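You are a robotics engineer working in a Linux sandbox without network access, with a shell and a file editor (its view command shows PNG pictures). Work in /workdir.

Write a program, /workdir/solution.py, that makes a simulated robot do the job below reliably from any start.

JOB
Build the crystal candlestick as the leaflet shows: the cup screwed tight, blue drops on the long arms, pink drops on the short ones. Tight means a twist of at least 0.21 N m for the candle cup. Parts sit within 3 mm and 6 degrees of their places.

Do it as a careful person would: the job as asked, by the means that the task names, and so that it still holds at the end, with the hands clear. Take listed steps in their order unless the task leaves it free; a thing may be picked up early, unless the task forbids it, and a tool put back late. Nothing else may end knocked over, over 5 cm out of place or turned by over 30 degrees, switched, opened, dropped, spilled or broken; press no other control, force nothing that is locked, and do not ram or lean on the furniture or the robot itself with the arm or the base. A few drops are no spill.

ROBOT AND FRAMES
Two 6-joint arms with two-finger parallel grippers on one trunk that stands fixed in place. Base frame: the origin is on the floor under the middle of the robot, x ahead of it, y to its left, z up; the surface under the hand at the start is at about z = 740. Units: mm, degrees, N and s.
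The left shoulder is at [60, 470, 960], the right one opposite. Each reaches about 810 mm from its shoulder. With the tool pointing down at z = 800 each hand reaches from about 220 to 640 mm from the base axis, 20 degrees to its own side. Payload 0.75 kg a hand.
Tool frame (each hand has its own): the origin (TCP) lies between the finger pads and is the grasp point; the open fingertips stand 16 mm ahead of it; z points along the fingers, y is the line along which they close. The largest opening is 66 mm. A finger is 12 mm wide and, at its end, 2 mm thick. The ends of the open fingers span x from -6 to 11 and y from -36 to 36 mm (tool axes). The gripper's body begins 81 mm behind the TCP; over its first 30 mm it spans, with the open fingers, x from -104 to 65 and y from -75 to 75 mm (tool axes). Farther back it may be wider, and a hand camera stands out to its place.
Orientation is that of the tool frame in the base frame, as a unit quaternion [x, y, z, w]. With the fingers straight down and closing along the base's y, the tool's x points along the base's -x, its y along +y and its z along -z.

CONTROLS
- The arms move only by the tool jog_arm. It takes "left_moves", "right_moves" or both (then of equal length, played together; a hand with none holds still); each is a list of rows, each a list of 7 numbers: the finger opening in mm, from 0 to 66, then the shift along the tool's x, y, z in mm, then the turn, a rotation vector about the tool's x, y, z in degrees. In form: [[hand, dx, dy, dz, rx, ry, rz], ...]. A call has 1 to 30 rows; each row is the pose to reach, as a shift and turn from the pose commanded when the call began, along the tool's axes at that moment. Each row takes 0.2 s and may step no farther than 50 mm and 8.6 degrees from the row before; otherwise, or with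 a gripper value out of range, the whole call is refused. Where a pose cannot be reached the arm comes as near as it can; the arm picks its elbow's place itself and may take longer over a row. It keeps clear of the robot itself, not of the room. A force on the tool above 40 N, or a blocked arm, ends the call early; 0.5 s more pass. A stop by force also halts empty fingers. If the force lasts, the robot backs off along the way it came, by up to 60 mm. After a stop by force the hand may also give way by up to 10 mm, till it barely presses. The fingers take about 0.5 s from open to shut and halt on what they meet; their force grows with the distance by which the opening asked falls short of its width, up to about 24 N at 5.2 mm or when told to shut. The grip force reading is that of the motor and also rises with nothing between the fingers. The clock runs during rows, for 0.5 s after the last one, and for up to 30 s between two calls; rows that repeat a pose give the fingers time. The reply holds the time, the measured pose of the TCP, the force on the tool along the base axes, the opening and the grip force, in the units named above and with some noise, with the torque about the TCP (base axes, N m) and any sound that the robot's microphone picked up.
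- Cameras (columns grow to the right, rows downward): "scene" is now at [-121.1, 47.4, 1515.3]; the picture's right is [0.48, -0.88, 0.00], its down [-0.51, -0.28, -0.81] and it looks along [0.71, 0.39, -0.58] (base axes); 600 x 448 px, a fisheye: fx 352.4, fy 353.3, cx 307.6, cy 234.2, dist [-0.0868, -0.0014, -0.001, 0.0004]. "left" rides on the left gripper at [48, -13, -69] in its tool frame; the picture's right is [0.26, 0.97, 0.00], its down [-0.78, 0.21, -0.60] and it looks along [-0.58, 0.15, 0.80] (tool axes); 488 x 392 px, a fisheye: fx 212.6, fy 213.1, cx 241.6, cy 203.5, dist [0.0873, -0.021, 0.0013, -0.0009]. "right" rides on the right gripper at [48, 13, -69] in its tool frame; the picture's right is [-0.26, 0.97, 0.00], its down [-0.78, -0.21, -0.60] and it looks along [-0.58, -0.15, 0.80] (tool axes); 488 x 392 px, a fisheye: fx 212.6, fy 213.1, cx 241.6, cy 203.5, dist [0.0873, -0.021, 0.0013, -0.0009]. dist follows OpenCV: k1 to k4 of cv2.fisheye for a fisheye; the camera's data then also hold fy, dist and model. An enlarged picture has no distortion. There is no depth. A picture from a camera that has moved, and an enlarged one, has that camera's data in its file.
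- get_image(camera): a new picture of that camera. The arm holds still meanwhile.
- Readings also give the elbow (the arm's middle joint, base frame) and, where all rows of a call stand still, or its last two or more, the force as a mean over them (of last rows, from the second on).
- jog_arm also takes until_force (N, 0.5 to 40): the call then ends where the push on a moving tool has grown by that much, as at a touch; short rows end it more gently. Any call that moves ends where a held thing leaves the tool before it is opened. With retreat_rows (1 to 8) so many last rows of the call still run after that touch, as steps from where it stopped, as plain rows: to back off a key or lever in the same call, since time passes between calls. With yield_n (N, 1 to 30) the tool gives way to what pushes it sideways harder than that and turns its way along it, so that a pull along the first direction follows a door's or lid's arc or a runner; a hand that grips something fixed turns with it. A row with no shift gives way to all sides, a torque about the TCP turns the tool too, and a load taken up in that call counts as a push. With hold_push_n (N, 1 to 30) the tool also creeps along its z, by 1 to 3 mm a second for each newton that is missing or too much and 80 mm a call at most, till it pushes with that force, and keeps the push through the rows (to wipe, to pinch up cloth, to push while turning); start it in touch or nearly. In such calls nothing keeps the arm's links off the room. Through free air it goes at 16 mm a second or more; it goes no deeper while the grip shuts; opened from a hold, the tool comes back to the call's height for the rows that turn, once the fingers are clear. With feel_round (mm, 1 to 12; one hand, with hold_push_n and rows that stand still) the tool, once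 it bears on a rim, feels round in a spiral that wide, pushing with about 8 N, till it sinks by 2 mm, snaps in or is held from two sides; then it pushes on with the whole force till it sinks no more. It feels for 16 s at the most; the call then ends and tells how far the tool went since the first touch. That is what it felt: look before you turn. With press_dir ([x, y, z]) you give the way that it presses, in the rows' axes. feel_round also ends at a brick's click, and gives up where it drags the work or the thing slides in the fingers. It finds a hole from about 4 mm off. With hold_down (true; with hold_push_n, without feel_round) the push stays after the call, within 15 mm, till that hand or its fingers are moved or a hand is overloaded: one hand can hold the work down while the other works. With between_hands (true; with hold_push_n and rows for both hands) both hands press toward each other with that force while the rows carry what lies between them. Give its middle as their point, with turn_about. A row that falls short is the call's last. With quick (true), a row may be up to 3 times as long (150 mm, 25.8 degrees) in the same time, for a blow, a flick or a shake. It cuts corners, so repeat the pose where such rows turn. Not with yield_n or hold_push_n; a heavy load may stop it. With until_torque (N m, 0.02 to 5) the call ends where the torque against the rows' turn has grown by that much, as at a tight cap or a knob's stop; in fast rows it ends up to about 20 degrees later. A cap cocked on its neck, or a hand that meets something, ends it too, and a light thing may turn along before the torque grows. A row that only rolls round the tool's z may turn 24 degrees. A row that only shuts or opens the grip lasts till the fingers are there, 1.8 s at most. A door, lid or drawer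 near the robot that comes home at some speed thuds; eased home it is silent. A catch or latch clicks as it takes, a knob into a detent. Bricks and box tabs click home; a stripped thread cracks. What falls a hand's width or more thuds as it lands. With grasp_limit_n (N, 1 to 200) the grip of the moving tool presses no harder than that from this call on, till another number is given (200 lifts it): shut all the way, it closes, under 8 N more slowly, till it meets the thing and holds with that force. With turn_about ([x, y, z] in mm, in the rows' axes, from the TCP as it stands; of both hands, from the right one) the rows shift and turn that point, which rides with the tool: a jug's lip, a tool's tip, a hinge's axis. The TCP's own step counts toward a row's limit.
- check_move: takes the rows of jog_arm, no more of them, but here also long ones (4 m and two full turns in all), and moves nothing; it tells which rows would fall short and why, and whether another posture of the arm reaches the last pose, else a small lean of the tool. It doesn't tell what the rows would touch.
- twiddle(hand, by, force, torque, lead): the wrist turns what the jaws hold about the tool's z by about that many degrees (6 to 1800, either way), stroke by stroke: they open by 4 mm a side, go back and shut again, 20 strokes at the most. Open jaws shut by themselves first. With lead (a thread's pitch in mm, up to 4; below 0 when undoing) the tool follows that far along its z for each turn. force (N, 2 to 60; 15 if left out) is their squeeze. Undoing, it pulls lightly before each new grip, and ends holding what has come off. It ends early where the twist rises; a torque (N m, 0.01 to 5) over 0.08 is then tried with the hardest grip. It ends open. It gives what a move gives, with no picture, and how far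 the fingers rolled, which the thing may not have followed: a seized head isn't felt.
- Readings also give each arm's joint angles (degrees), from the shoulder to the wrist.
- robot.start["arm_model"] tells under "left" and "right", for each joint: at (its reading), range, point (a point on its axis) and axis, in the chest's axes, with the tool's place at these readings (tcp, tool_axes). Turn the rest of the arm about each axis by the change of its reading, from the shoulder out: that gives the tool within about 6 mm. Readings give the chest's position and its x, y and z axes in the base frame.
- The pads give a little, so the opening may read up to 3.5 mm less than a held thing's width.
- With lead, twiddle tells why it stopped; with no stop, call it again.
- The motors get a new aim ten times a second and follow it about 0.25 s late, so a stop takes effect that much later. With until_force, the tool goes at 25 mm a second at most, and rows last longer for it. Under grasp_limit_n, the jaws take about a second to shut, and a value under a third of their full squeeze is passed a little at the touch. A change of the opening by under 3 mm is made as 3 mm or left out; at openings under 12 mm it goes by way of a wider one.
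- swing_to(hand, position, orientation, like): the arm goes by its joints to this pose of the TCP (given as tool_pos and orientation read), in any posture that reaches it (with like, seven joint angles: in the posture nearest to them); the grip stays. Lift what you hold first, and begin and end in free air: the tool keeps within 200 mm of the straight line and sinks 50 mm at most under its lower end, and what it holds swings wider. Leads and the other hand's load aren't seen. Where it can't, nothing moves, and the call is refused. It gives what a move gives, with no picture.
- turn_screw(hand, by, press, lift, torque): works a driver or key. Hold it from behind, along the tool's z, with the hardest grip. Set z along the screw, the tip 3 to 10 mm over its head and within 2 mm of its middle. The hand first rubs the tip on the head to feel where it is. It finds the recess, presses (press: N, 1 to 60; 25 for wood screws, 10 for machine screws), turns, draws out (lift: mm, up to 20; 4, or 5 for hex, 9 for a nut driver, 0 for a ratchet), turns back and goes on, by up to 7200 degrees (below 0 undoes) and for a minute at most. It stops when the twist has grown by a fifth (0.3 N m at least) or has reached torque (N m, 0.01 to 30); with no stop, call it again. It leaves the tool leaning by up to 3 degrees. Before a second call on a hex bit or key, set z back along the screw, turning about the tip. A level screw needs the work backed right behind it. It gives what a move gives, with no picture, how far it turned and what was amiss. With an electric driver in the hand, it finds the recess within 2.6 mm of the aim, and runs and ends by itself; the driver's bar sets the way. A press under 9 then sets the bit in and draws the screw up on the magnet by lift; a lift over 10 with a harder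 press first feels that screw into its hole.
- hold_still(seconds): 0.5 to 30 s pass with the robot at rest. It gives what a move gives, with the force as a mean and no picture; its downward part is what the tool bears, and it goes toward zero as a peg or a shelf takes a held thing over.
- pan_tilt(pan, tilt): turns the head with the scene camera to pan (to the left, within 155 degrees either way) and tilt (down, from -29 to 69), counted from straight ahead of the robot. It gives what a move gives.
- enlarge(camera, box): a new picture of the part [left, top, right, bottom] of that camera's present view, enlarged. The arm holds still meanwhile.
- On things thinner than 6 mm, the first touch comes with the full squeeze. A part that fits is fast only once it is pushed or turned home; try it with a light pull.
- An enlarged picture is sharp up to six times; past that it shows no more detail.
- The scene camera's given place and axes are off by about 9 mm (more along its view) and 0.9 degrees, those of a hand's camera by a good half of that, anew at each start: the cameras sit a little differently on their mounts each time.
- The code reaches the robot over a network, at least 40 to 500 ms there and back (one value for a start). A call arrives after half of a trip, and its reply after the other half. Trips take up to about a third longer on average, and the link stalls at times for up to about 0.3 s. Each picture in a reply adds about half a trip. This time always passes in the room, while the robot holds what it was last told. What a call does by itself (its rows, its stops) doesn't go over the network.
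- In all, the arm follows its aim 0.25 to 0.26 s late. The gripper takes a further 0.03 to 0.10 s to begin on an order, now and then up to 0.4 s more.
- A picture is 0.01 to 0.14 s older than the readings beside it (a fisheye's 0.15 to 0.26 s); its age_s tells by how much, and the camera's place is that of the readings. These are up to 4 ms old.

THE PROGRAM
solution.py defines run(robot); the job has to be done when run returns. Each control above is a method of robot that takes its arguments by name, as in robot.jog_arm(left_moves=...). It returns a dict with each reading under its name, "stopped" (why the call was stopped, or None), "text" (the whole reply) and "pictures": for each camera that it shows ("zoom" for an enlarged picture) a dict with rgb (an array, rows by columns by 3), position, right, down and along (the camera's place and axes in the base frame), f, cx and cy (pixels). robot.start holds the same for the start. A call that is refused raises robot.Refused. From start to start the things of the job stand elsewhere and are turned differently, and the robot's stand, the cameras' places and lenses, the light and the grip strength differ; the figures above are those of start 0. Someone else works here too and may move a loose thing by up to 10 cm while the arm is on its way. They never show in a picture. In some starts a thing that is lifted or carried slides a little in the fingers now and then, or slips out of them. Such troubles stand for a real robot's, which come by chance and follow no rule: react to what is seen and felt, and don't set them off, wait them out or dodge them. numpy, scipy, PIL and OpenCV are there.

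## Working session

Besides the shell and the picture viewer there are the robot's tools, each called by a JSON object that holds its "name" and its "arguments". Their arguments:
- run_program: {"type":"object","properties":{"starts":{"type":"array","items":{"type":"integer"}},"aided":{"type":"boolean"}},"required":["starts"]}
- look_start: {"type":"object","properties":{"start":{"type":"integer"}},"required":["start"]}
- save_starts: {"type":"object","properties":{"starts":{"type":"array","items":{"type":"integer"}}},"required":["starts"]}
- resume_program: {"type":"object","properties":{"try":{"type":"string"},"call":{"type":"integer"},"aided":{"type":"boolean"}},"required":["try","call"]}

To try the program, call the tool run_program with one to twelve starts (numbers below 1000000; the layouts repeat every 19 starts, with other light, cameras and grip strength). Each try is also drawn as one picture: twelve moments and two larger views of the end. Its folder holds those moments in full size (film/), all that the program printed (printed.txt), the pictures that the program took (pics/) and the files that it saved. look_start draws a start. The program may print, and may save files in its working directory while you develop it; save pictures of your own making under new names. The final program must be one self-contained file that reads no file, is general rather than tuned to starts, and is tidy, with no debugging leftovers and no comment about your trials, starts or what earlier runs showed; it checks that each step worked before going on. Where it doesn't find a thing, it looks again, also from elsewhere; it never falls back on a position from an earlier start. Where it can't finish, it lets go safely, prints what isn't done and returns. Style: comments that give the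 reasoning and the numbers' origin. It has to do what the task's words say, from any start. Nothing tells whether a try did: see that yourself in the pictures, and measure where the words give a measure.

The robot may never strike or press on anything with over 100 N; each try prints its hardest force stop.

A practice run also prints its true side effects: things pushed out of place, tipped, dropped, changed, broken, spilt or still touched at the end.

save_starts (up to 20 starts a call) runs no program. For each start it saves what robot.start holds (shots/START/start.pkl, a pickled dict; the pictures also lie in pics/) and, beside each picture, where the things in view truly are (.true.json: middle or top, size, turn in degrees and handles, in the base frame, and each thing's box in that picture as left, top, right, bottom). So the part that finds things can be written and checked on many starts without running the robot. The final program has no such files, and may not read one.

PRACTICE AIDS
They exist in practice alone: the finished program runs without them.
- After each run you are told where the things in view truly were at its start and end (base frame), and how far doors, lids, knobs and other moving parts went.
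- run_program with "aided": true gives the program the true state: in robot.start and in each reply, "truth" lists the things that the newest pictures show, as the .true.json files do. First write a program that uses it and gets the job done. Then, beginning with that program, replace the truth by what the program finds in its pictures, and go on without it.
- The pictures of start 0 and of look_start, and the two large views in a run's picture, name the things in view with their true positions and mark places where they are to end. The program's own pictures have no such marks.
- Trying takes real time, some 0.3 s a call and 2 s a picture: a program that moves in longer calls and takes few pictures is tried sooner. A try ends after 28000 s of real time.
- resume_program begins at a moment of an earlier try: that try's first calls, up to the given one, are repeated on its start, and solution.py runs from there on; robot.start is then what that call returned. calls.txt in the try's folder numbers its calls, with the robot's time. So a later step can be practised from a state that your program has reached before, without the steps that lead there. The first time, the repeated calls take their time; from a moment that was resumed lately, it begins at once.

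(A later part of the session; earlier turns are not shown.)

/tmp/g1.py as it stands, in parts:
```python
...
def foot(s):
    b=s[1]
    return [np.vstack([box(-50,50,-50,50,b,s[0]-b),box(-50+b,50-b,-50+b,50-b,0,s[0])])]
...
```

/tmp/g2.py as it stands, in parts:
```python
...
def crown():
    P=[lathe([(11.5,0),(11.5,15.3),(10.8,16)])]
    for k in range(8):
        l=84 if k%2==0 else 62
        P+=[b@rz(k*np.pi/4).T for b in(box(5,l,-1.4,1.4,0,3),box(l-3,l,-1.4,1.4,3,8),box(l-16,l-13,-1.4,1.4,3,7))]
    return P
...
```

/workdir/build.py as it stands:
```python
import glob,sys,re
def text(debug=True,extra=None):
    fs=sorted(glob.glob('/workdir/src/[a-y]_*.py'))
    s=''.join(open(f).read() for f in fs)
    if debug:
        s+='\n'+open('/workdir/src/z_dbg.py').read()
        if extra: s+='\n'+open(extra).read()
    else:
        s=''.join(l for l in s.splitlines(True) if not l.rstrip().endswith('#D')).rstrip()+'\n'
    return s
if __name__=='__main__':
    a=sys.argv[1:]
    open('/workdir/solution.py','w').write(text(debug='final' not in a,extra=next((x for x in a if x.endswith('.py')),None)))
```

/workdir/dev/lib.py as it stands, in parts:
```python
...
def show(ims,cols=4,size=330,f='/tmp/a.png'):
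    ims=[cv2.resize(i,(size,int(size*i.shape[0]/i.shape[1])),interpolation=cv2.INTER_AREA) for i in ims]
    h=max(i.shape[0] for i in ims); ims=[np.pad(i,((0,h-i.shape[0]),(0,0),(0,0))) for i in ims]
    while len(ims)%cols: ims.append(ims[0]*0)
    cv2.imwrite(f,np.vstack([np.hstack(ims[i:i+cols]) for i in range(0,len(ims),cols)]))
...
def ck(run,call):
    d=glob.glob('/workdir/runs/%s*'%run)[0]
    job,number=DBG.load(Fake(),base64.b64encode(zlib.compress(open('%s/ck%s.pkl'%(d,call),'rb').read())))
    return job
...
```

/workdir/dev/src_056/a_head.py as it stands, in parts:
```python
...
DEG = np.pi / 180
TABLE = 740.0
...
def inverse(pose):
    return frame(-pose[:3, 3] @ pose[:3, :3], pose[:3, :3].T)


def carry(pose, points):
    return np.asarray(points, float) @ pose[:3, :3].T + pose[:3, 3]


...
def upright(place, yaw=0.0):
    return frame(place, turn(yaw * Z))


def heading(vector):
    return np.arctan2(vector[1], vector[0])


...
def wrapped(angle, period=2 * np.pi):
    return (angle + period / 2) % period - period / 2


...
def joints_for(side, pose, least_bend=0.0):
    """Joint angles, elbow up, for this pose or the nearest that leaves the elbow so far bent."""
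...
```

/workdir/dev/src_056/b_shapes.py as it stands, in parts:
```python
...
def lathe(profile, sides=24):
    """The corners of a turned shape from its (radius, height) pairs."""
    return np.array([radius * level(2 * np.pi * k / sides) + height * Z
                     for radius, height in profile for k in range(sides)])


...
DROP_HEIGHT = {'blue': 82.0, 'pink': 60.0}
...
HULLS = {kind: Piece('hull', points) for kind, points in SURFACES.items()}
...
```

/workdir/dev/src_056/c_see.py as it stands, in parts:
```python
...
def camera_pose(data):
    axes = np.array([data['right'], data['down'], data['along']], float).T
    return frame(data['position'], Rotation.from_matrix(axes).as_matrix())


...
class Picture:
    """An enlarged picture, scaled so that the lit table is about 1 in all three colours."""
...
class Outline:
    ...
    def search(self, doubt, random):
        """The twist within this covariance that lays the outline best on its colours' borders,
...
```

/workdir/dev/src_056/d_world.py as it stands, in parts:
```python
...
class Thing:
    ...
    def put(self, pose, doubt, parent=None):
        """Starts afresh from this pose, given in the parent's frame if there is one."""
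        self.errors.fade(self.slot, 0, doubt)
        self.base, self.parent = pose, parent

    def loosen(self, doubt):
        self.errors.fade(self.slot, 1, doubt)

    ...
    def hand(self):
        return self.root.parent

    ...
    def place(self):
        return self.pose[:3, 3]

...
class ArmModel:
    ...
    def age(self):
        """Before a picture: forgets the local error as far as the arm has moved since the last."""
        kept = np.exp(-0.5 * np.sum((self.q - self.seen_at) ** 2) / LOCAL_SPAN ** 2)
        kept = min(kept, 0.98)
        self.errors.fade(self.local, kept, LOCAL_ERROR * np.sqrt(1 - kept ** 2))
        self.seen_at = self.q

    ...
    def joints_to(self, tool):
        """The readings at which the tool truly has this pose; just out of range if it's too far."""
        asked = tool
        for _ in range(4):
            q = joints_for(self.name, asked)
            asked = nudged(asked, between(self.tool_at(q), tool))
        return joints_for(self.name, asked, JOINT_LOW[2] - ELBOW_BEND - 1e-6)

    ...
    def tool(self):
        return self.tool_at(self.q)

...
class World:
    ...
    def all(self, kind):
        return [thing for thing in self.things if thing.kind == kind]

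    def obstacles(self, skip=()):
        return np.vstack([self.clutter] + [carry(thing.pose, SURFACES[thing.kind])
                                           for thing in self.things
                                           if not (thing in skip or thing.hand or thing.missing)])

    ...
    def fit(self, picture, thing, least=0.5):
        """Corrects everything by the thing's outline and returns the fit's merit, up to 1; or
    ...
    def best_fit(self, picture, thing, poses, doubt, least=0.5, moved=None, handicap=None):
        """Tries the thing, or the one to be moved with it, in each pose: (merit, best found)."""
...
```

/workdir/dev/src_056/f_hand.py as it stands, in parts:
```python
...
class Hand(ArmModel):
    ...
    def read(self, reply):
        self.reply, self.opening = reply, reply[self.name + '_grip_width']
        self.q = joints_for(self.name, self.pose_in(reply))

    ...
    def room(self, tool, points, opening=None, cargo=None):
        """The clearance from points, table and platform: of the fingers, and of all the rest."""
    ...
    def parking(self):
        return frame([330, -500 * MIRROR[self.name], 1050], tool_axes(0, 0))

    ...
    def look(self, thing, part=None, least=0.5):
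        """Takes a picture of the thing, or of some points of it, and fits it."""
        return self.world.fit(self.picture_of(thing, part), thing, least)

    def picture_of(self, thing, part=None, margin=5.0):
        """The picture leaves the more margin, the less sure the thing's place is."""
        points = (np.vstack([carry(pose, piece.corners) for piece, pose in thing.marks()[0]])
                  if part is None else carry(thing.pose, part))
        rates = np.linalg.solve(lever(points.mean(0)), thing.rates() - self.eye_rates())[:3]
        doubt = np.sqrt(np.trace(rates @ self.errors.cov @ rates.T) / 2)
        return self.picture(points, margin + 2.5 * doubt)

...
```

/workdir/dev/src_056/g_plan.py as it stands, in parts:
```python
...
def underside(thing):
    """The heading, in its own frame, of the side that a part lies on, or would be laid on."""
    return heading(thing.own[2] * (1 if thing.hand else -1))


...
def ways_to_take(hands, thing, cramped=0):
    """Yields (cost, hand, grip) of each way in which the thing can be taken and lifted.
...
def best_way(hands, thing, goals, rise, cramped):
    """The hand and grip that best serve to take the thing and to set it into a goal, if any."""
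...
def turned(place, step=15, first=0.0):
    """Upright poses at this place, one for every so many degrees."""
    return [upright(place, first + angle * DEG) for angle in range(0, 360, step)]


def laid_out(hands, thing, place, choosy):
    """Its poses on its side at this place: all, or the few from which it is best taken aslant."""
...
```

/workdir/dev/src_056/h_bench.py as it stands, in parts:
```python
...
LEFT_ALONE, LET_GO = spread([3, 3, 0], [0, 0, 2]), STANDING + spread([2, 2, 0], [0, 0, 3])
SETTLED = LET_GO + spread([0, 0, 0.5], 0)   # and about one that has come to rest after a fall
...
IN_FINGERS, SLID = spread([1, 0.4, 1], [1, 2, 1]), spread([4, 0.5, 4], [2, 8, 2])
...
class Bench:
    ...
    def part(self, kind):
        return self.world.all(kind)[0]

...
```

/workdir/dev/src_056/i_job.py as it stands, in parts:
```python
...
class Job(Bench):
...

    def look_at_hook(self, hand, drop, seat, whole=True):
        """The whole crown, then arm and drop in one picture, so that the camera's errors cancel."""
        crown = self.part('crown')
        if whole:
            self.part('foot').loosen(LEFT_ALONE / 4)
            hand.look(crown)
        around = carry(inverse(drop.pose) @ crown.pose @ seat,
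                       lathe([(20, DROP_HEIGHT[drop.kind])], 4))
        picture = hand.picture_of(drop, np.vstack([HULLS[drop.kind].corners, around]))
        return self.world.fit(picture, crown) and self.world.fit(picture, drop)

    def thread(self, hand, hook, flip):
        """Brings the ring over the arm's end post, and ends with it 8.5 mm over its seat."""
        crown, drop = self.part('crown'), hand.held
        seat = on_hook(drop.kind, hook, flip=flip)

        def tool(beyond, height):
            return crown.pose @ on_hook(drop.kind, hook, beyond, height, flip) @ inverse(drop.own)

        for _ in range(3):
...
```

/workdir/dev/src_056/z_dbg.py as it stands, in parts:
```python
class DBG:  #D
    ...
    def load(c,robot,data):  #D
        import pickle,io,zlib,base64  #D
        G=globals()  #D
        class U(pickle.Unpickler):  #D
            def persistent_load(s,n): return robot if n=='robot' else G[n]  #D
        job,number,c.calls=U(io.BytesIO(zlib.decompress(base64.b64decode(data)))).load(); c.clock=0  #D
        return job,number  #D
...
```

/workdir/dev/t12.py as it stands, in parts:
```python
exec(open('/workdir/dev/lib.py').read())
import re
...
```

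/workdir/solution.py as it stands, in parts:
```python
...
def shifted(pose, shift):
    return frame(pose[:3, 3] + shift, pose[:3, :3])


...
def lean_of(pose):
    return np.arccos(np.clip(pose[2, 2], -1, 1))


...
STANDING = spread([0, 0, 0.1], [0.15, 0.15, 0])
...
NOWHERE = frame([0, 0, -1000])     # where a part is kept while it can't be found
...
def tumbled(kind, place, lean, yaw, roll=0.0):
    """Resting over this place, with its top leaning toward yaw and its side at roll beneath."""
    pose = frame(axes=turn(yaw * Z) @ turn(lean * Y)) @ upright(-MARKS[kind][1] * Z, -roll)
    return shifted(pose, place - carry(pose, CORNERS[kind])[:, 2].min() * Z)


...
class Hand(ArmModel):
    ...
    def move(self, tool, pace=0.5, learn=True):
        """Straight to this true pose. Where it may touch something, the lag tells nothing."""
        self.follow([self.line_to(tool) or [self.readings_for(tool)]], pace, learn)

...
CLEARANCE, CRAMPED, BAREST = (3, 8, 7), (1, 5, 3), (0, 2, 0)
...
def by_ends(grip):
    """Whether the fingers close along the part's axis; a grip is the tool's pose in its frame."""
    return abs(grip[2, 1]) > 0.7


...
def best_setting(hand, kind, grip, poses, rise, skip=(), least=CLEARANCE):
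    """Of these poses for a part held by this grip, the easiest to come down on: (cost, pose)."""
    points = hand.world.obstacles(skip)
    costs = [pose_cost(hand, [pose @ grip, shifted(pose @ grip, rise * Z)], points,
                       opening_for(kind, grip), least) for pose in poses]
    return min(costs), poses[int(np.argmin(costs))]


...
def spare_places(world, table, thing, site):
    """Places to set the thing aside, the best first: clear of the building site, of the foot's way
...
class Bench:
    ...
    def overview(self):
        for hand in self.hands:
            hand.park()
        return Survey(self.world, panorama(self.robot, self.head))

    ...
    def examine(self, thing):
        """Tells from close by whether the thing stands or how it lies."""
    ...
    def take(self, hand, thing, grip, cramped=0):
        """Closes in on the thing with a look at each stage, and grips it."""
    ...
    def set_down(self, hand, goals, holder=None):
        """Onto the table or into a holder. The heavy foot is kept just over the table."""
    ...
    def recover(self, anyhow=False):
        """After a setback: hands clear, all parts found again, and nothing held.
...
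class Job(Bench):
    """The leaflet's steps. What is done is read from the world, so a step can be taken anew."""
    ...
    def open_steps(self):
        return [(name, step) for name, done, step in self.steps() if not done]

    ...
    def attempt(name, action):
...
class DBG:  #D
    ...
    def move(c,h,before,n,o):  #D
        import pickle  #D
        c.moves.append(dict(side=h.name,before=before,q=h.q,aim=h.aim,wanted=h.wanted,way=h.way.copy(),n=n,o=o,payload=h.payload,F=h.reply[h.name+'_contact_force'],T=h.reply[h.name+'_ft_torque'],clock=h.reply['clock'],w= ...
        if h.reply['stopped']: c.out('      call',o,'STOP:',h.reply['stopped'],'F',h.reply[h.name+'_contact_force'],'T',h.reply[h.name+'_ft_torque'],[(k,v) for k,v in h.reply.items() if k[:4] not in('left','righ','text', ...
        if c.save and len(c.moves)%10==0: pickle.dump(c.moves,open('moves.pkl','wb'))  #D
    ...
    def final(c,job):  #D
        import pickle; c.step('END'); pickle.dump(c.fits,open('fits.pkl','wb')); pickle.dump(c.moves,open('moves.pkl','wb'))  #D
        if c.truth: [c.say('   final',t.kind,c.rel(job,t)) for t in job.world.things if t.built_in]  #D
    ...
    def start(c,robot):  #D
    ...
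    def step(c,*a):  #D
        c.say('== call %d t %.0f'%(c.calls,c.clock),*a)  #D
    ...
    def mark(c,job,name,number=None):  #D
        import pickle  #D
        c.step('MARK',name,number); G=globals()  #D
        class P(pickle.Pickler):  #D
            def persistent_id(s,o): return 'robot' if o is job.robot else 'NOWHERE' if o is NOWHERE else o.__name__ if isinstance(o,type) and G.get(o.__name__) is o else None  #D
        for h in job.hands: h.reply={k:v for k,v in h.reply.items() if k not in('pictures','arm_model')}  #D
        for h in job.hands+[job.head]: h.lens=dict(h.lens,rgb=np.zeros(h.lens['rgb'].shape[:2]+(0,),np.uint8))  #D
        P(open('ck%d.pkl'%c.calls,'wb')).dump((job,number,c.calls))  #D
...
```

```bash
cd /workdir && cat > dev/t15.py <<'E'
exec(open('/workdir/dev/lib.py').read())
J=ck('057_start118',502); W=J.world; h=J.hands[1]; foot,crown=J.part('foot'),J.part('crown')
def pic(n):
    f='/workdir/runs/056_start118/pics/%d_zoom'%n; d=json.load(open(f+'.json')); d['rgb']=cv2.imread(f+'.png')[...,::-1]
    h.q=joints_for(h.name,camera_pose(d)@inverse(h.mount)); h.age(); print('pic',n,h.tool[:3,3]); return Picture(h,d,h.white)
J.hands[0].q=J.hands[0].joints_to(J.hands[0].parking())
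drop=min([d for d in W.all('pink') if not d.built_in],key=lambda d:d.place[0])
h.opening=18.8
p=pic(536)
DBG.quiet=2
best=(0,)
for c,hh,g in ways_to_take(J.hands,drop):
    if hh is h:
        drop_own=inverse(g); par,base=drop.parent,drop.base; drop.parent=h
        m,own=W.best_fit(p,drop,[drop_own],SLID); drop.parent,drop.base=par,base
        if m>best[0]: best=m,own
print(best[0]); drop.put(best[1],SLID/2,h); h.held=drop
DBG.quiet=False; W.fit(p,drop); DBG.quiet=2
p=pic(537)
_,pose=W.best_fit(p,crown,[upright([x,y,TABLE],a*DEG) for a in range(0,90,6) for x,y in ((310,25),(305,28),(314,21))],LET_GO+LEFT_ALONE,0.5,foot)
print(pose[:3,3],heading(pose[:,0])/DEG,foot.yaw/DEG)
foot.put(upright(pose[:3,3],foot.yaw+wrapped(heading(pose[:,0])-foot.yaw,90*DEG)),LET_GO)
DBG.quiet=False; W.fit(p,crown)
DBG.ims.clear()
for a,b in (539,540),(543,544),(552,553),(555,556),(563,564),(566,567):
    foot.loosen(LEFT_ALONE/4); W.fit(pic(a),crown); p=pic(b); W.fit(p,crown); W.fit(p,drop)
    print('  ring',carry(inverse(crown.pose)@drop.pose,drop.pivot))
show(DBG.ims[:12],6,300)
E
python3 dev/t15.py 2>&1 | cut -c1-150
```

```text
pic 536 [394.66  21.12 897.96]
0.8207700768061792
   fit#1 right pink n465 found 0.93 col 0.87 mah 0.0  [-0.   0.  -0.1 -0.  -0.1 -0. ] 
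pic 537 [394.57  21.12 898.05]
[302.74  22.97 740.01] 45.04020208860383 105.58213578678019
   fit#2 right crown n162 found 0.94 col 1.00 mah 0.4  [ 0.2  0.7  0.   0.1  0.3 -0.2] 
pic 539 [373.5   21.46 884.37]
   fit#3 right crown n137 found 0.96 col 0.99 mah 0.9  [ 0.1 -0.3 -0.5  0.1  0.2  0. ] 
pic 540 [373.43  21.47 884.26]
   fit right crown too few 12
   fit#4 right pink n277 found 0.88 col 0.93 mah 0.3  [-0. -0. -0. -0.  0. -0.] 
  ring [-52.39 -50.26   4.85]
pic 543 [354.36  22.99 881.72]
   fit#5 right crown n161 found 0.93 col 0.96 mah 0.2  [-0.2 -0.1 -0.1 -0.1 -0.1  0.1] 
pic 544 [354.36  22.99 881.7 ]
   fit right crown too few 15
   fit#6 right pink n171 found 0.96 col 0.87 mah 0.9  [-0.1 -0.1 -0.   0.1 -0.1 -0. ] 
  ring [-37.96 -37.61   2.29]
pic 552 [373.04  22.28 882.04]
   fit#7 right crown n120 found 0.96 col 0.99 mah 0.5  [ 0.3  0.2 -0.2  0.  -0.   0. ] 
pic 553 [373.07  22.3  881.91]
   fit right crown too few 10
   fit#8 right pink n268 found 0.89 col 0.94 mah 0.4  [-0.  -0.  -0.  -0.1 -0.  -0. ] 
  ring [-51.54 -50.88   2.5 ]
pic 555 [355.22  22.45 882.1 ]
   fit#9 right crown n160 found 0.92 col 0.96 mah 0.4  [-0.4 -0.3 -0.4 -0.  -0.  -0. ] 
pic 556 [355.19  22.43 882.04]
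   fit right crown too few 11
   fit#10 right pink n178 found 0.95 col 0.88 mah 0.5  [-0.  -0.   0.1  0.1 -0.1 -0. ] 
  ring [-38.9 -37.8   2.6]
pic 563 [373.46  22.12 882.62]
   fit#11 right crown n126 found 0.94 col 0.99 mah 0.2  [ 0.1  0.1 -0.   0.1  0.1 -0. ] 
pic 564 [373.47  22.14 882.68]
   fit right crown too few 13
   fit#12 right pink n269 found 0.88 col 0.94 mah 0.7  [-0.  -0.   0.1 -0.1 -0.  -0.1] 
  ring [-51.99 -50.78   3.22]
pic 566 [355.34  22.54 882.86]
   fit#13 right crown n161 found 0.92 col 0.95 mah 0.2  [-0.   0.  -0.1 -0.1 -0.   0. ] 
pic 567 [355.35  22.53 882.83]
   fit right crown too few 8
   fit#14 right pink n181 found 0.92 col 0.89 mah 0.6  [-0.   0.  -0.   0.  -0.1 -0.1] 
  ring [-39.03 -38.15   3.38]
```

```bash
cd /workdir && python3 - <<'E'
p='src/i_job.py'; s=open(p).read()
old=s[s.index('    def look_at_hook('):s.index('    def thread(')]
new='''    def look_at_hook(self, hand, drop, seat, whole=True):
        """The whole crown, then arm and drop in one picture, so that the camera's errors cancel.

        Between the fingers too little of the crown may show in the second; the first then serves.
        """
        crown, seen = self.part('crown'), False
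        if whole:
            self.part('foot').loosen(LEFT_ALONE / 4)
            seen = hand.look(crown)
        around = carry(inverse(drop.pose) @ crown.pose @ seat,
                       lathe([(20, DROP_HEIGHT[drop.kind])], 4))
        picture = hand.picture_of(drop, np.vstack([HULLS[drop.kind].corners, around]))
        return (self.world.fit(picture, crown) or seen) and self.world.fit(picture, drop)

'''
open(p,'w').write(s.replace(old,new))
E
cat dev/x_topple.py; cat src/g_plan.py | grep -v "#D" | sed -n 1,215p
```

```text
# dev only: lays parts down in tumbled poses, forgets them, and has them stood up again
def truth(t):
    DBG.raw.get_image(camera='scene'); return [(u['centre'],u['tilt']) for u in DBG.truth or [] if DBG.KIND.get(u['name'])==t.kind]
def topple(J,t,lean,tilt):
    places=spare_places(J.world,J.table,t,J.site)[:4]
    ways=sorted((w for w in ways_to_take(J.hands,t,1) if abs(np.arccos(-w[2][2,2])/DEG-tilt)<3 and w[2][2,0]*(tilt-90)>0 and not by_ends(w[2])),key=lambda w:w[0])
    for place in places:
        for c,h,g in ways[:6]:
            goals=[tumbled(t.kind,place,lean*DEG,y*DEG,heading(g[:,2])) for y in J.world.random.permutation(np.arange(0,360,20))]
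            goals=[p for p in goals if np.isfinite(best_setting(h,t.kind,g,[p],35,[t],CRAMPED)[0])][:2]
            if goals:
                J.take(h,t,g,1); h.move(shifted(h.tool,30*Z),learn=False)
                try: J.set_down(h,goals)
                except Setback as e: DBG.say('   topple:',e); J.recover()
                DBG.step('TOPPLED',t.kind,lean,'toward',heading(t.pose[:,2])/DEG,truth(t)); return
    DBG.step('TOPPLED not',t.kind,lean,len(ways))
_lying=grips_for_lying; ENDS=[False]
def grips_for_lying(t,c): return ((a,g) for a,g in _lying(t,c) if by_ends(g) or not ENDS[0])
def run(robot):
    g=np.random.default_rng(int(abs(robot.start['left_tool_pos'][0])*10)); J=Job(DBG.start(robot))
    while J.open_steps()[0][0].split()[0] in('find','stand'): J.attempt(*J.open_steps()[0]) or J.recover()
    for kind,stages,ends in (('round bead',[(35,20)],0),('round bead',[(65,40)],0),('round bead',[(90,45)],0),('cup',[(88,45),(180,135)],0),('cup',[(71,35)],1),('long bead',[(90,45)],1)):
        t=J.part(kind)
        if t.missing: continue
        for s in stages: J.attempt('topple',partial(topple,J,t,*s)) or J.recover()
        t.put(NOWHERE,STANDING); J.recover(); ENDS[0]=ends
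        for k in range(4):
            if not t.lies: break
            J.attempt('stand',partial(J.make_way,t)) or J.attempt('rec',J.recover); ENDS[0]=0
        ENDS[0]=0; DBG.step('RESULT',kind,k,truth(t))
    DBG.final(J)
# ---------------------------------------------------------------- choosing grips and places

# The least that a plan leaves: mm round the fingers, mm round the rest of the arm, and degrees of
# the elbow's range. Once under way, the barest will do.
CLEARANCE, CRAMPED, BAREST = (3, 8, 7), (1, 5, 3), (0, 2, 0)
EASY_ROOM = np.array([10, 10, 32, 40, 20, 40])     # degrees left to each joint for an easy pose
TILTS = np.array([0, 10, 20, 30, 40, 50, -12, -25]) * DEG


def by_ends(grip):
    """Whether the fingers close along the part's axis; a grip is the tool's pose in its frame."""
    return abs(grip[2, 1]) > 0.7


def width_at(kind, grip):
    """How wide the part is where this grip takes it."""
    if by_ends(grip):
        return HEIGHT[kind]
    height = carry(grip, GRIPS[kind][1] * Z)[2]
    return min(GRIPS[kind], SIDE_GRIPS[kind], key=lambda hold: abs(hold[0] - height))[2]


def opening_for(kind, grip=None, cramped=False):
    """Open by 10 mm a side, and less where neighbours stand near."""
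    width = GRIPS[kind][2] if grip is None else width_at(kind, grip)
    return min(OPEN, width + (9 if cramped else 14 if kind in DROP_HEIGHT else 20))


def grip_pose(kind, yaw, tilt, grips=GRIPS):
    """With the pads on the part's sides."""
    height, ahead, _ = grips[kind]
    axes = tool_axes(yaw, tilt)
    return frame(height * Z - ahead * axes[:, 2], axes)


def end_grip(kind, yaw, sign):
    """With the pads on the part's two ends."""
    return frame(HEIGHT[kind] / 2 * Z - GRIPS[kind][1] * level(yaw),
                 tool_axes(yaw, 90 * DEG) @ turn(sign * 90 * DEG * Z))


def over_table(kind, pose, grip):
    """The grip on a part that lies in this pose, drawn back till the fingertips are 3 mm over the
    table; None if they then no longer reach 2 mm past its axis."""
    fingers = finger_solids(grip, opening_for(kind, grip, cramped=True))
    tips = np.vstack([carry(finger, piece.corners) for piece, finger in fingers[::2]])
    back = max(0.0, TABLE + 3.1 - carry(pose, tips)[:, 2].min()) / -(pose @ grip)[2, 2]
    past = (tips - back * grip[:3, 2]) @ level(heading(grip[:, 2]))
    return backed(grip, back) if past.max() > 2 else None


def underside(thing):
    """The heading, in its own frame, of the side that a part lies on, or would be laid on."""
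    return heading(thing.own[2] * (1 if thing.hand else -1))


def strain(hand, tool, elbow_room):
    """A cost of this pose for the arm: nearly stretched, wrist near its limits; else infinite."""
    q = joints_for(hand.name, tool)
    room = np.minimum(q - JOINT_LOW, JOINT_HIGH - q) / DEG
    if room.min() < 0 or room[2] < elbow_room:
        return np.inf
    tight = np.maximum(0, 1 - room / EASY_ROOM)
    return tight ** 2 @ [3, 3, 5, 3, 3, 3] + abs(q[5]) / 3


def stretch(hand, tool):
    """A further cost of this pose under a heavy load. The force is reckoned from the joints'
    torques, and a straighter elbow magnifies their friction in it, up to the 40 N of a stop."""
    bend = joints_for(hand.name, tool)[2] - ELBOW_BEND
    return (max(0, 65 - bend / DEG) / 12) ** 2


def pose_cost(hand, tools, points, opening, least=CLEARANCE):
    """The worst strain and crowding over these tool poses; infinite if one is barred."""
    cost = max(strain(hand, tool, least[2]) for tool in tools)
    if np.isinf(cost):
        return cost
    gaps = np.min([hand.room(tool, points, opening) for tool in tools], axis=0)
    if (gaps < least[:2]).any():
        return np.inf
    return cost + 3 * (np.maximum(0, 1 - gaps / [12, 25]) ** 2).sum()


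def backed(tool, distance):
    """The tool drawn back along its fingers."""
    return shifted(tool, -distance * tool[:3, 2])


def grips_for(thing, cramped):
    """Yields each grip worth trying on a part that stands, after a cost for the tool's lean."""
    step = 180 if thing.kind in DROP_HEIGHT else 5 if cramped else 15
    tilts = np.arange(-25, 56, 5) * DEG if cramped else TILTS
    for tilt, yaw in itertools.product(tilts, np.arange(0, 360, step) * DEG):
        yield abs(tilt) + (tilt < 0) / 2, grip_pose(thing.kind, yaw, tilt)


def grips_for_lying(thing, cramped):
    """The like for a fallen part. Taken aslant by about 45 degrees, it can be turned by a right
    angle and set down with the opposite slant. If its side is blocked, its ends may be free."""
    kind, pose = thing.kind, thing.pose
    yaws, tilts = underside(thing) + np.arange(0, 360, 10) * DEG, np.arange(5, 136, 5) * DEG
    grips = [(0, grip_pose(kind, yaw, sign * tilt, SIDE_GRIPS))
             for yaw, sign, tilt in itertools.product(yaws, (1, -1), tilts)]
    if cramped and HEIGHT[kind] + 9 <= OPEN:
        grips += [(1, end_grip(kind, yaw, sign)) for yaw in yaws for sign in (1, -1)]
    for cost, grip in grips:
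        slope, steepness = abs(pose[2] @ grip[:, 1]), -pose[2] @ grip[:, 2]
        if steepness > np.cos(52 * DEG) and slope < np.sin((32 if cramped else 4) * DEG):
            grip = over_table(kind, pose, grip)
            if grip is not None:
                yield cost + np.arccos(min(steepness, 1)) + 3 * slope, grip


def ways_to_take(hands, thing, cramped=0):
    """Yields (cost, hand, grip) of each way in which the thing can be taken and lifted.

    For a place that is cramped (1) or very cramped (2) it tries more turns and tilts and opens
    less. There, and for a part that lies flat on the table, it makes do with less room.
    """
    points = hands[0].world.obstacles([thing])
    least = (CLEARANCE, CRAMPED, BAREST)[min(2, cramped + thing.lies)]
    grips = (grips_for_lying if thing.lies else grips_for)(thing, cramped)
    for (lean, grip), hand in itertools.product(grips, hands):
        tool = thing.pose @ grip
        cost = pose_cost(hand, [tool, backed(tool, 50), shifted(tool, 30 * Z)], points,
                         opening_for(thing.kind, grip, cramped), least)
        if np.isfinite(cost):
            yield cost + lean + (thing.kind == 'foot') * stretch(hand, tool), hand, grip


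def ease_of_taking(hands, thing):
    """The cost of the best grip, capped; the search ends at the first that is good enough."""
    least = 20.0
    for way in ways_to_take(hands, thing):
        least = min(least, way[0])
        if least < 2.5:
            return 2.5
    return least


def best_setting(hand, kind, grip, poses, rise, skip=(), least=CLEARANCE):
    """Of these poses for a part held by this grip, the easiest to come down on: (cost, pose)."""
    points = hand.world.obstacles(skip)
    costs = [pose_cost(hand, [pose @ grip, shifted(pose @ grip, rise * Z)], points,
                       opening_for(kind, grip), least) for pose in poses]
    return min(costs), poses[int(np.argmin(costs))]


def best_way(hands, thing, goals, rise, cramped):
    """The hand and grip that best serve to take the thing and to set it into a goal, if any."""
    best, least, onward = None, np.inf, {}
    for cost, hand, grip in sorted(ways_to_take(hands, thing, cramped), key=lambda way: way[0]):
        if not goals:
            return hand, grip
        if cost >= least:
            break
        if by_ends(grip):
            continue
        # Goals are turned in even steps, and grips that differ by such a step fare alike.
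        rest = round(heading(grip[:, 1]) / DEG) % (360 // len(goals))
        key = hand, rest, *grip[2, :3].round(3)
        if key not in onward:
            onward[key] = best_setting(hand, thing.kind, grip, goals, rise, [thing])[0]
        if cost + onward[key] < least:
            best, least = (hand, grip), cost + onward[key]
    return best


def viewpoints(hand, point, distance, count=1):
    """Easy tool poses that point at this point from that far, well clear of everything. Where
    there are fewer than count, as beside the platform, those from farther off are added."""
    points, outward, free = hand.world.obstacles(), heading(point - SHOULDER[hand.name]), []
    for away in range(distance, distance + 110, 35):
        tools = [backed(frame(point, tool_axes(outward + yaw * DEG, tilt * DEG)), away)
                 for tilt in (20, 0, 40) for yaw in (0, -30, 30, -60, 60)]
        free += [tool for tool in tools if pose_cost(hand, [tool], points, OPEN, (35, 40, 7)) < 4]
        if len(free) >= count:
            break
    return free


def varied(hand, tools, count):
    """Yields so many of these tool poses, each as unlike the earlier ones in posture as can be."""
    joints = np.array([joints_for(hand.name, tool) * [2, 2, 2, 1, 1, 0.7] for tool in tools])
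    apart = np.full(len(tools), 10.0)
    for _ in range(min(count, len(tools))):
        pick = int(apart.argmax())
        apart = np.minimum(apart, np.linalg.norm(joints - joints[pick], axis=1))
        yield tools[pick]


def turned(place, step=15, first=0.0):
    """Upright poses at this place, one for every so many degrees."""
    return [upright(place, first + angle * DEG) for angle in range(0, 360, step)]


def laid_out(hands, thing, place, choosy):
    """Its poses on its side at this place: all, or the few from which it is best taken aslant."""
    kind, under, points = thing.kind, underside(thing), hands[0].world.obstacles([thing])
    poses = [tumbled(kind, place, 90 * DEG, yaw * DEG, under) for yaw in range(0, 360, 20)]
    if not choosy:
        return poses
    grip = over_table(kind, poses[0], grip_pose(kind, under, 50 * DEG, SIDE_GRIPS))
    costs = [min(pose_cost(hand, [pose @ grip, backed(pose @ grip, 50)], points, opening_for(kind),
                           CRAMPED) for hand in hands) for pose in poses]
    return [pose for pose, cost in zip(poses, costs) if cost < min(costs) + 1.5]


def distance_to_stretch(points, first, second):
    """Level distances between points and the stretches from first to second; these broadcast."""
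    run, off = (second - first)[..., :2], (points - first)[..., :2]
    share = np.clip((off * run).sum(-1) / ((run * run).sum(-1) + 1e-9), 0, 1)
    return np.linalg.norm(off - share[..., None] * run, axis=-1)
```

```bash
cd /workdir && grep -n "def tumbled" -A16 src/*.py | cut -c1-140 && cat > dev/x_upside.py <<'E'
# dev only: stands the cup upside down, forgets it, and has the job go on up to the cup
def truth(t):
    DBG.raw.get_image(camera='scene'); return [(u['centre'],u['tilt']) for u in DBG.truth or [] if DBG.KIND.get(u['name'])==t.kind]
def tilt_of(g): return np.arccos(-g[2,2])/DEG
def second(J,t,places):
    ways=sorted((w for w in ways_to_take(J.hands,t,1) if tilt_of(w[2])>122 and not by_ends(w[2])),key=lambda w:w[0])
    for c,h,g in ways[:8]:
        for place in places:
            goals=[tumbled(t.kind,place,180*DEG,y*DEG,0) for y in range(0,360,20)]
            if np.isfinite(best_setting(h,t.kind,g,goals,35,[t],CRAMPED)[0]): return h,g,goals
def invert(J,t):
    places=spare_places(J.world,J.table,t,J.site)[:4]
    if not t.lies:
        ways=sorted((w for w in ways_to_take(J.hands,t,1) if abs(tilt_of(w[2])-45)<6 and w[2][2,0]<0),key=lambda w:w[0])
        def first():
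            for place in places:
                for c,h,g in ways[:3]:
                    for y in range(0,360,30):
                        p=tumbled(t.kind,place,88*DEG,y*DEG,heading(g[:,2]))
                        if np.isfinite(best_setting(h,t.kind,g,[p],35,[t],CRAMPED)[0]):
                            was=t.own; t.put(p,STANDING); ok=second(J,t,places); t.put(was,LET_GO)
                            if ok: return h,g,[p]
        h,g,goals=first()
        J.take(h,t,g,1); h.move(shifted(h.tool,30*Z),learn=False); J.set_down(h,goals); J.examine(t)
        DBG.step('LAID',truth(t))
    h,g,goals=second(J,t,places)
    J.take(h,t,g,1); h.move(shifted(h.tool,30*Z),learn=False); J.set_down(h,goals)
def run(robot):
    J=Job(DBG.start(robot))
    while J.open_steps()[0][0].split()[0] in('find','stand'): J.attempt(*J.open_steps()[0]) or J.recover()
    t=J.part('cup')
    for k in range(3):
        J.attempt('invert',partial(invert,J,t)) or J.attempt('rec',J.recover)
        DBG.step('INVERTED',truth(t))
        if truth(t) and truth(t)[0][1]>170: break
    print('cup now',truth(t))
    t.put(NOWHERE,STANDING); DBG.mark(J,'forgot'); J.recover(); print('seen as',lean_of(t.pose)/DEG)
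    for k in range(7):
        if not t.lies: break
        J.attempt('stand',partial(J.make_way,t)) or J.attempt('rec',J.recover); DBG.step('AFTER',k,truth(t),lean_of(t.pose)/DEG)
    print('result',k,truth(t)); DBG.final(J); J.overview()
E
python3 build.py dev/x_upside.py && python3 -m py_compile solution.py
```

```text
src/e_survey.py:17:def tumbled(kind, place, lean, yaw, roll=0.0):
src/e_survey.py-18-    """Resting over this place, with its top leaning toward yaw and its side at roll beneath."""
src/e_survey.py-19-    pose = frame(axes=turn(yaw * Z) @ turn(lean * Y)) @ upright(-MARKS[kind][1] * Z, -roll)
src/e_survey.py-20-    return shifted(pose, place - carry(pose, CORNERS[kind])[:, 2].min() * Z)
src/e_survey.py-21-
src/e_survey.py-22-
src/e_survey.py-23-def bore_contrast(picture, pose):
src/e_survey.py-24-    """By how much the round bead's bore, 6 mm in radius, is darker than the face all round it,
src/e_survey.py-25-    if the bead has this pose. Each end counts as far as it is turned to the camera."""
src/e_survey.py-26-    pose, height, contrast = inverse(picture.camera.eye) @ pose, HEIGHT['round bead'], 0.0
src/e_survey.py-27-    for end, outward in ((0, -pose[:3, 2]), (height, pose[:3, 2])):
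src/e_survey.py-28-        rings = carry(pose, lathe([(4.3, end), (7.7, end)], 16)).reshape(2, 16, 3)
src/e_survey.py-29-        facing = -outward @ rings[0, 0] / np.linalg.norm(rings[0, 0])
src/e_survey.py-30-        inside, outside = np.log(sample(picture.rgb, picture.project(rings)).max(2) + 0.02)
src/e_survey.py-31-        contrast += max(0, facing - 0.15) * np.clip(outside - inside, -1, 0.4).mean()
src/e_survey.py-32-    return contrast
src/e_survey.py-33-
```

{"name": "run_program", "arguments": {"starts": [60,63,66], "aided": true}}

```text
start 60: the program ran to its end; ended at 185 s after 109 calls; force stops 0; side effects: none; picture: runs/058_start60/film.png
truly, at the start (base frame, mm): candlestick foot middle [469.0, 9.0, 817.0], turned -93.0 degrees; round stem bead middle [582.0, -11.0, 761.0], turned -121.0 degrees; long stem bead middle [499.0, -339.0, 768.0], turned 83.0 degrees; hook crown middle [464.0, 249.0, 748.0], turned 167.0 degrees; candle middle [346.0, -32.0, 775.0], turned 165.0 degrees; long prism drop middle [314.0, -106.0, 789.0], turned -10.0 degrees; long prism drop middle [359.0, -114.0, 789.0], turned -10.0 degrees; long prism drop middle [404.0, -123.0, 789.0], turned -10.0 degrees; long prism drop middle [450.0, -131.0, 789.0], turned -10.0 degrees; short prism drop middle [427.0, -209.0, 778.0], turned -8.0 degrees; short prism drop middle [473.0, -216.0, 778.0], turned -8.0 degrees; short prism drop middle [518.0, -222.0, 778.0], turned -8.0 degrees; short prism drop middle [564.0, -229.0, 778.0], turned -8.0 degrees; candle cup middle [599.0, -99.0, 755.0], turned -108.0 degrees; drop holder middle [382.0, -118.0, 753.0], turned -100.0 degrees; drop holder middle [496.0, -219.0, 753.0], turned -98.0 degrees
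truly, at the end (base frame, mm): candlestick foot middle [313.0, 127.0, 817.0], turned -60.0 degrees; round stem bead middle [582.0, -11.0, 761.0], turned -121.0 degrees; long stem bead middle [499.0, -339.0, 768.0], turned 83.0 degrees; hook crown middle [464.0, 249.0, 748.0], turned 167.0 degrees; candle middle [346.0, -32.0, 775.0], turned 165.0 degrees; long prism drop middle [314.0, -106.0, 789.0], turned -10.0 degrees; long prism drop middle [359.0, -114.0, 789.0], turned -10.0 degrees; long prism drop middle [404.0, -123.0, 789.0], turned -10.0 degrees; long prism drop middle [450.0, -131.0, 789.0], turned -10.0 degrees; short prism drop middle [427.0, -209.0, 778.0], turned -8.0 degrees; short prism drop middle [473.0, -216.0, 778.0], turned -8.0 degrees; short prism drop middle [518.0, -222.0, 778.0], turned -8.0 degrees; short prism drop middle [564.0, -229.0, 778.0], turned -8.0 degrees; candle cup middle [599.0, -99.0, 755.0], turned -108.0 degrees; drop holder middle [496.0, -219.0, 753.0], turned -98.0 degrees
Could not invert: cannot unpack non-iterable NoneType object.
Could not invert: cannot unpack non-iterable NoneType object.
Could not invert: cannot unpack non-iterable NoneType object.
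cup now [([599.0, -99.0, 755.0], 0)]
seen as 0.04477029526821125
result 0 [([599.0, -99.0, 755.0], 0)]

start 63: the program ran to its end; ended at 220 s after 108 calls; force stops 0; side effects: none; picture: runs/058_start63/film.png
truly, at the start (base frame, mm): candlestick foot middle [444.0, 65.0, 817.0], turned 82.0 degrees; round stem bead middle [317.0, 161.0, 761.0], turned 4.0 degrees; long stem bead middle [294.0, -294.0, 768.0], turned -91.0 degrees; hook crown middle [505.0, 289.0, 748.0], turned -67.0 degrees; candle middle [455.0, -36.0, 775.0], turned -22.0 degrees; long prism drop middle [330.0, -128.0, 789.0], turned 9.0 degrees; long prism drop middle [375.0, -121.0, 789.0], turned 9.0 degrees; long prism drop middle [421.0, -115.0, 789.0], turned 9.0 degrees; long prism drop middle [466.0, -108.0, 789.0], turned 9.0 degrees; short prism drop middle [367.0, -206.0, 778.0], turned -11.0 degrees; short prism drop middle [412.0, -215.0, 778.0], turned -11.0 degrees; short prism drop middle [457.0, -224.0, 778.0], turned -11.0 degrees; short prism drop middle [502.0, -233.0, 778.0], turned -11.0 degrees; candle cup middle [290.0, -21.0, 755.0], turned -50.0 degrees; drop holder middle [435.0, -219.0, 753.0], turned -101.0 degrees; drop holder middle [398.0, -118.0, 753.0], turned -81.0 degrees
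truly, at the end (base frame, mm): candlestick foot middle [424.0, 123.0, 817.0], turned 91.0 degrees; round stem bead middle [317.0, 161.0, 761.0], turned 4.0 degrees; long stem bead middle [294.0, -294.0, 768.0], turned -91.0 degrees; hook crown middle [505.0, 289.0, 748.0], turned -67.0 degrees; candle middle [455.0, -36.0, 775.0], turned -22.0 degrees; long prism drop middle [330.0, -128.0, 789.0], turned 9.0 degrees; long prism drop middle [375.0, -121.0, 789.0], turned 9.0 degrees; long prism drop middle [421.0, -115.0, 789.0], turned 9.0 degrees; long prism drop middle [466.0, -108.0, 789.0], turned 9.0 degrees; short prism drop middle [367.0, -206.0, 778.0], turned -11.0 degrees; short prism drop middle [412.0, -215.0, 778.0], turned -11.0 degrees; short prism drop middle [457.0, -224.0, 778.0], turned -11.0 degrees; short prism drop middle [502.0, -233.0, 778.0], turned -11.0 degrees; candle cup middle [290.0, -21.0, 755.0], turned -50.0 degrees; drop holder middle [435.0, -219.0, 753.0], turned -101.0 degrees
Could not invert: cannot unpack non-iterable NoneType object.
Could not invert: cannot unpack non-iterable NoneType object.
Could not invert: cannot unpack non-iterable NoneType object.
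cup now [([290.0, -21.0, 755.0], 0)]
seen as 0.05533231786456599
result 0 [([290.0, -21.0, 755.0], 0)]

start 66: the program ran to its end; ended at 206 s after 122 calls; force stops 0; side effects: none; picture: runs/058_start66/film.png
truly, at the start (base frame, mm): candlestick foot middle [525.0, -2.0, 817.0], turned 157.0 degrees; round stem bead middle [346.0, 54.0, 761.0], turned -131.0 degrees; long stem bead middle [632.0, -129.0, 768.0], turned 3.0 degrees; hook crown middle [533.0, 240.0, 748.0], turned 23.0 degrees; candle middle [368.0, -76.0, 775.0], turned 72.0 degrees; long prism drop middle [467.0, -192.0, 789.0], turned -7.0 degrees; long prism drop middle [513.0, -197.0, 789.0], turned -7.0 degrees; long prism drop middle [559.0, -202.0, 789.0], turned -7.0 degrees; long prism drop middle [604.0, -207.0, 789.0], turned -7.0 degrees; short prism drop middle [333.0, -298.0, 778.0], turned 10.0 degrees; short prism drop middle [378.0, -290.0, 778.0], turned 10.0 degrees; short prism drop middle [424.0, -282.0, 778.0], turned 10.0 degrees; short prism drop middle [469.0, -275.0, 778.0], turned 10.0 degrees; candle cup middle [313.0, -49.0, 755.0], turned 166.0 degrees; drop holder middle [401.0, -286.0, 753.0], turned -80.0 degrees; drop holder middle [536.0, -199.0, 753.0], turned -97.0 degrees
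truly, at the end (base frame, mm): candlestick foot middle [318.0, 122.0, 817.0], turned -150.0 degrees; round stem bead middle [359.0, 246.0, 761.0], turned -99.0 degrees; long stem bead middle [632.0, -129.0, 768.0], turned 3.0 degrees; hook crown middle [533.0, 240.0, 748.0], turned 23.0 degrees; candle middle [368.0, -76.0, 775.0], turned 72.0 degrees; long prism drop middle [467.0, -192.0, 789.0], turned -7.0 degrees; long prism drop middle [513.0, -197.0, 789.0], turned -7.0 degrees; long prism drop middle [559.0, -202.0, 789.0], turned -7.0 degrees; long prism drop middle [604.0, -207.0, 789.0], turned -7.0 degrees; short prism drop middle [333.0, -298.0, 778.0], turned 10.0 degrees; short prism drop middle [378.0, -290.0, 778.0], turned 10.0 degrees; short prism drop middle [424.0, -282.0, 778.0], turned 10.0 degrees; short prism drop middle [469.0, -275.0, 778.0], turned 10.0 degrees; candle cup middle [313.0, -49.0, 755.0], turned 166.0 degrees; drop holder middle [401.0, -286.0, 753.0], turned -80.0 degrees
Could not invert: cannot unpack non-iterable NoneType object.
Could not invert: cannot unpack non-iterable NoneType object.
Could not invert: cannot unpack non-iterable NoneType object.
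cup now [([313.0, -49.0, 755.0], 0)]
seen as 0.03885368836042736
result 0 [([313.0, -49.0, 755.0], 0)]
```

```bash
cd /workdir && grep MARK runs/057_start118/log.txt | head -12 | cut -c1-70; cat > dev/t16.py <<'E'
exec(open('/workdir/dev/lib.py').read())
import re
call=[re.search(r'call (\d+)',l)[1] for l in open('/workdir/runs/057_start118/log.txt') if 'MARK put on the cup' in l][0]
J=ck('057_start118',call); W=J.world; t=J.part('cup'); DBG.quiet=2
def tilt_of(g): return np.arccos(np.clip(-g[2,2],-1,1))/DEG
for xy in (482,-14),(350,250),(300,-200),(560,150):
    t.put(tumbled('cup',np.r_[xy,TABLE],180*DEG,0,0),SETTLED); t0=time.time()
    ways=list(ways_to_take(J.hands,t,0)); w1=list(ways_to_take(J.hands,t,1))
    print(xy,'upside down',len(ways),len(w1),sorted({round(tilt_of(w[2])) for w in w1}),time.time()-t0)
    places=spare_places(W,J.table,t,J.site)
    print('  direct',best_way(J.hands,t,turned(places[0]),35,1))
    if w1:
        c,h,g=min(ways or w1,key=lambda w:w[0]); was=t.own
        t.put(inverse(g),IN_FINGERS,h); h.held=t; h.q=h.joints_to(shifted(was@g,30*Z))
        print('  grip',tilt_of(g),'under',underside(t)/DEG,heading(g[:,2])/DEG)
        for choosy in True,False:
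            print('  laid',[(len(G:=laid_out(J.hands,t,p,choosy)),round(best_setting(h,'cup',g,G,35,least=CRAMPED)[0],1) if G else None) for p in places[:5]])
        h.held=None; h.q=h.joints_to(h.parking())
for y in range(0,360,60):
    t.put(tumbled('cup',np.r_[380,230,TABLE],88*DEG,y*DEG,0),SETTLED)
    w1=list(ways_to_take(J.hands,t,1)); print(y,sorted({round(tilt_of(w[2])) for w in w1}))
E
python3 dev/t16.py 2>&1 | cut -c1-200
```

```text
== call 0 t 0 MARK find the parts None
== call 57 t 78 MARK stand the foot within reach None
== call 72 t 102 MARK put on the round bead None
== call 90 t 138 MARK over round bead None
== call 100 t 151 MARK put on the long bead None
== call 117 t 178 MARK over long bead None
== call 128 t 192 MARK put on the crown None
== call 145 t 219 MARK over crown None
== call 156 t 231 MARK put on the cup None
== call 173 t 259 MARK over cup None
== call 180 t 267 MARK screw the cup tight None
== call 235 t 393 MARK seated None
(482, -14) upside down 4 8 [130, 135] 1.1990103721618652
  direct None
  grip 135.0 under -100.00000000000001 -100.00000000000001
  laid [(3, inf), (3, inf), (5, inf), (0, None), (5, np.float64(5.1))]
  laid [(18, np.float64(2.1)), (18, np.float64(2.1)), (18, np.float64(2.0)), (18, inf), (18, np.float64(2.0))]
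(350, 250) upside down 12 24 [130, 135] 0.9449775218963623
  direct None
  grip 135.0 under -60.00000000000001 -60.00000000000001
  laid [(8, inf), (8, inf), (8, np.float64(2.8)), (6, inf), (6, np.float64(5.1))]
  laid [(18, np.float64(1.7)), (18, np.float64(1.8)), (18, np.float64(1.9)), (18, np.float64(1.7)), (18, np.float64(1.9))]
(300, -200) upside down 3 6 [130, 135] 1.633291482925415
  direct None
  grip 135.0 under 59.99999999999997 59.99999999999997
  laid [(1, inf), (1, inf), (1, inf), (2, inf), (1, inf)]
  laid [(18, np.float64(2.0)), (18, np.float64(4.1)), (18, np.float64(2.8)), (18, np.float64(1.9)), (18, np.float64(2.5))]
(560, 150) upside down 6 9 [130, 135] 0.46711301803588867
  direct None
  grip 135.0 under -100.00000000000001 -100.00000000000001
  laid [(3, inf), (3, inf), (4, np.float64(5.0)), (3, inf), (4, np.float64(2.1))]
  laid [(18, np.float64(2.1)), (18, np.float64(2.1)), (18, np.float64(2.1)), (18, np.float64(2.1)), (18, np.float64(2.1))]
0 [40, 45, 50, 55, 60, 65, 70, 75, 80, 85, 90, 95, 100, 105, 110, 115, 120, 125, 130, 135]
60 [40, 45, 50, 55, 60, 65, 70, 75, 80, 85, 90, 95, 100, 105, 110]
120 [45, 50, 55, 60, 65, 70, 75, 80, 85, 90, 95, 100, 105, 110, 115, 120, 125, 130, 135]
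180 [40, 45, 50, 55, 60, 65, 70, 75, 80, 85, 90, 95, 100, 105, 110, 115, 120, 125, 130, 135]
240 [65, 70, 75, 80, 85, 90, 95, 100, 105, 110, 115, 120, 125, 130, 135]
300 [40, 45, 50, 55, 60, 65, 70, 75, 80, 85, 90, 95, 100, 105, 110, 115, 120, 125, 130]
```

```bash
cd /workdir && python3 - <<'E'
p='dev/x_upside.py'; s=open(p).read()
s=s.replace("goals=[tumbled(t.kind,place,180*DEG,y*DEG,0) for y in range(0,360,20)]","goals=[tumbled(t.kind,place+3*Z,180*DEG,y*DEG,0) for y in range(0,360,20)]")
s=s.replace("for c,h,g in ways[:8]:","for c,h,g in sorted(ways,key=lambda w:w[0]-tilt_of(w[2])/2)[:6]:")
open(p,'w').write(s)
E
cat > dev/t17.py <<'E'
exec(open('/workdir/dev/lib.py').read()); exec(open('/workdir/dev/x_upside.py').read())
import re
for run in '057_start118','057_start114','055_start60','055_start65':
  call=[re.search(r'call (\d+)',l)[1] for l in open('/workdir/runs/%s/log.txt'%run) if 'MARK put on the round' in l][0]
  J=ck(run,call); t=J.part('cup'); DBG.quiet=2
  class Stop(Exception): pass
  def take(h,t,g,c): print(run,'first',h.name,tilt_of(g)); raise Stop
  J.take=take; t0=time.time()
  try: invert(J,t)
  except Exception as e: print(run,repr(e),time.time()-t0)
E
python3 dev/t17.py 2>&1 | cut -c1-200
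```

```text
057_start118 TypeError('cannot unpack non-iterable NoneType object') 5.462000846862793
057_start114 TypeError('cannot unpack non-iterable NoneType object') 7.711451053619385
055_start60 TypeError('cannot unpack non-iterable NoneType object') 1.9741287231445312
055_start65 TypeError('cannot unpack non-iterable NoneType object') 6.436116456985474
```

```bash
cd /workdir && cat > dev/t18.py <<'E'
exec(open('/workdir/dev/lib.py').read()); exec(open('/workdir/dev/x_upside.py').read())
import re
run='057_start114'
call=[re.search(r'call (\d+)',l)[1] for l in open('/workdir/runs/%s/log.txt'%run) if 'MARK put on the round' in l][0]
J=ck(run,call); t=J.part('cup'); DBG.quiet=2
places=spare_places(J.world,J.table,t,J.site)[:4]; print(places,t.place)
ways=sorted((w for w in ways_to_take(J.hands,t,1) if abs(tilt_of(w[2])-45)<6 and w[2][2,0]<0),key=lambda w:w[0]); print(len(ways))
for place in places:
  c,h,g=ways[0]
  for y in range(0,360,60):
    p=tumbled(t.kind,place,88*DEG,y*DEG,heading(g[:,2]))
    print(y,h.name,round(best_setting(h,t.kind,g,[p],35,[t],CRAMPED)[0],1),np.round(h.room(p@g,J.world.obstacles([t]),50),1),end=' | ')
    was=t.own; t.put(p,STANDING); print(bool(second(J,t,places))); t.put(was,LET_GO)
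E
python3 dev/t18.py 2>&1 | cut -c1-200
```

```text
[array([ 375., -115.,  740.]), array([ 330., -115.,  740.]), array([ 420., -295.,  740.]), array([ 375., -310.,  740.])] [ 375.83 -116.29  740.  ]
61
0 left inf [  6.3 -51.7] | True
60 left inf [  6.3 -13.9] | False
120 left inf [  6.3 -14.3] | False
180 left inf [ 6.3 -4.3] | False
240 left inf [ -5.  -10.2] | False
300 left inf [ -8.1 -16.8] | True
0 left inf [  6.3 -51.1] | False
60 left inf [  6.3 -14.4] | False
120 left inf [  6.3 -12.1] | False
180 left inf [  6.3 -11.5] | False
240 left inf [ 3.7 -4.3] | False
300 left inf [  6.3 -14.9] | False
0 left inf [  6.3 -14.5] | False
60 left inf [  3.5 -40.3] | True
120 left inf [  5.6 -14.5] | True
180 left inf [ 0.8 -4.3] | False
240 left inf [ 6.3 -4.3] | False
300 left inf [ 6.3 -4.3] | False
0 left inf [ 6.3 -4.3] | False
60 left inf [-10.9 -20.2] | True
120 left inf [-8.1 -7.4] | True
180 left inf [ 6.3 -4.3] | False
240 left inf [ 6.3 -4.3] | False
300 left inf [ 6.3 -4.3] | False
```

```bash
cd /workdir && sed -i 's/abs(tilt_of(w\[2\])-45)<6 and/tilt_of(w[2])>48 and/' dev/x_upside.py && python3 dev/t17.py 2>&1 | cut -c1-200; python3 build.py dev/x_upside.py && python3 -m py_compile solution.py
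```

```text
057_start118 TypeError('cannot unpack non-iterable NoneType object') 7.142933368682861
057_start114 first right 50.0
057_start114 Stop() 31.30974531173706
055_start60 TypeError('cannot unpack non-iterable NoneType object') 1.950840950012207
055_start65 TypeError('cannot unpack non-iterable NoneType object') 5.608885288238525
```

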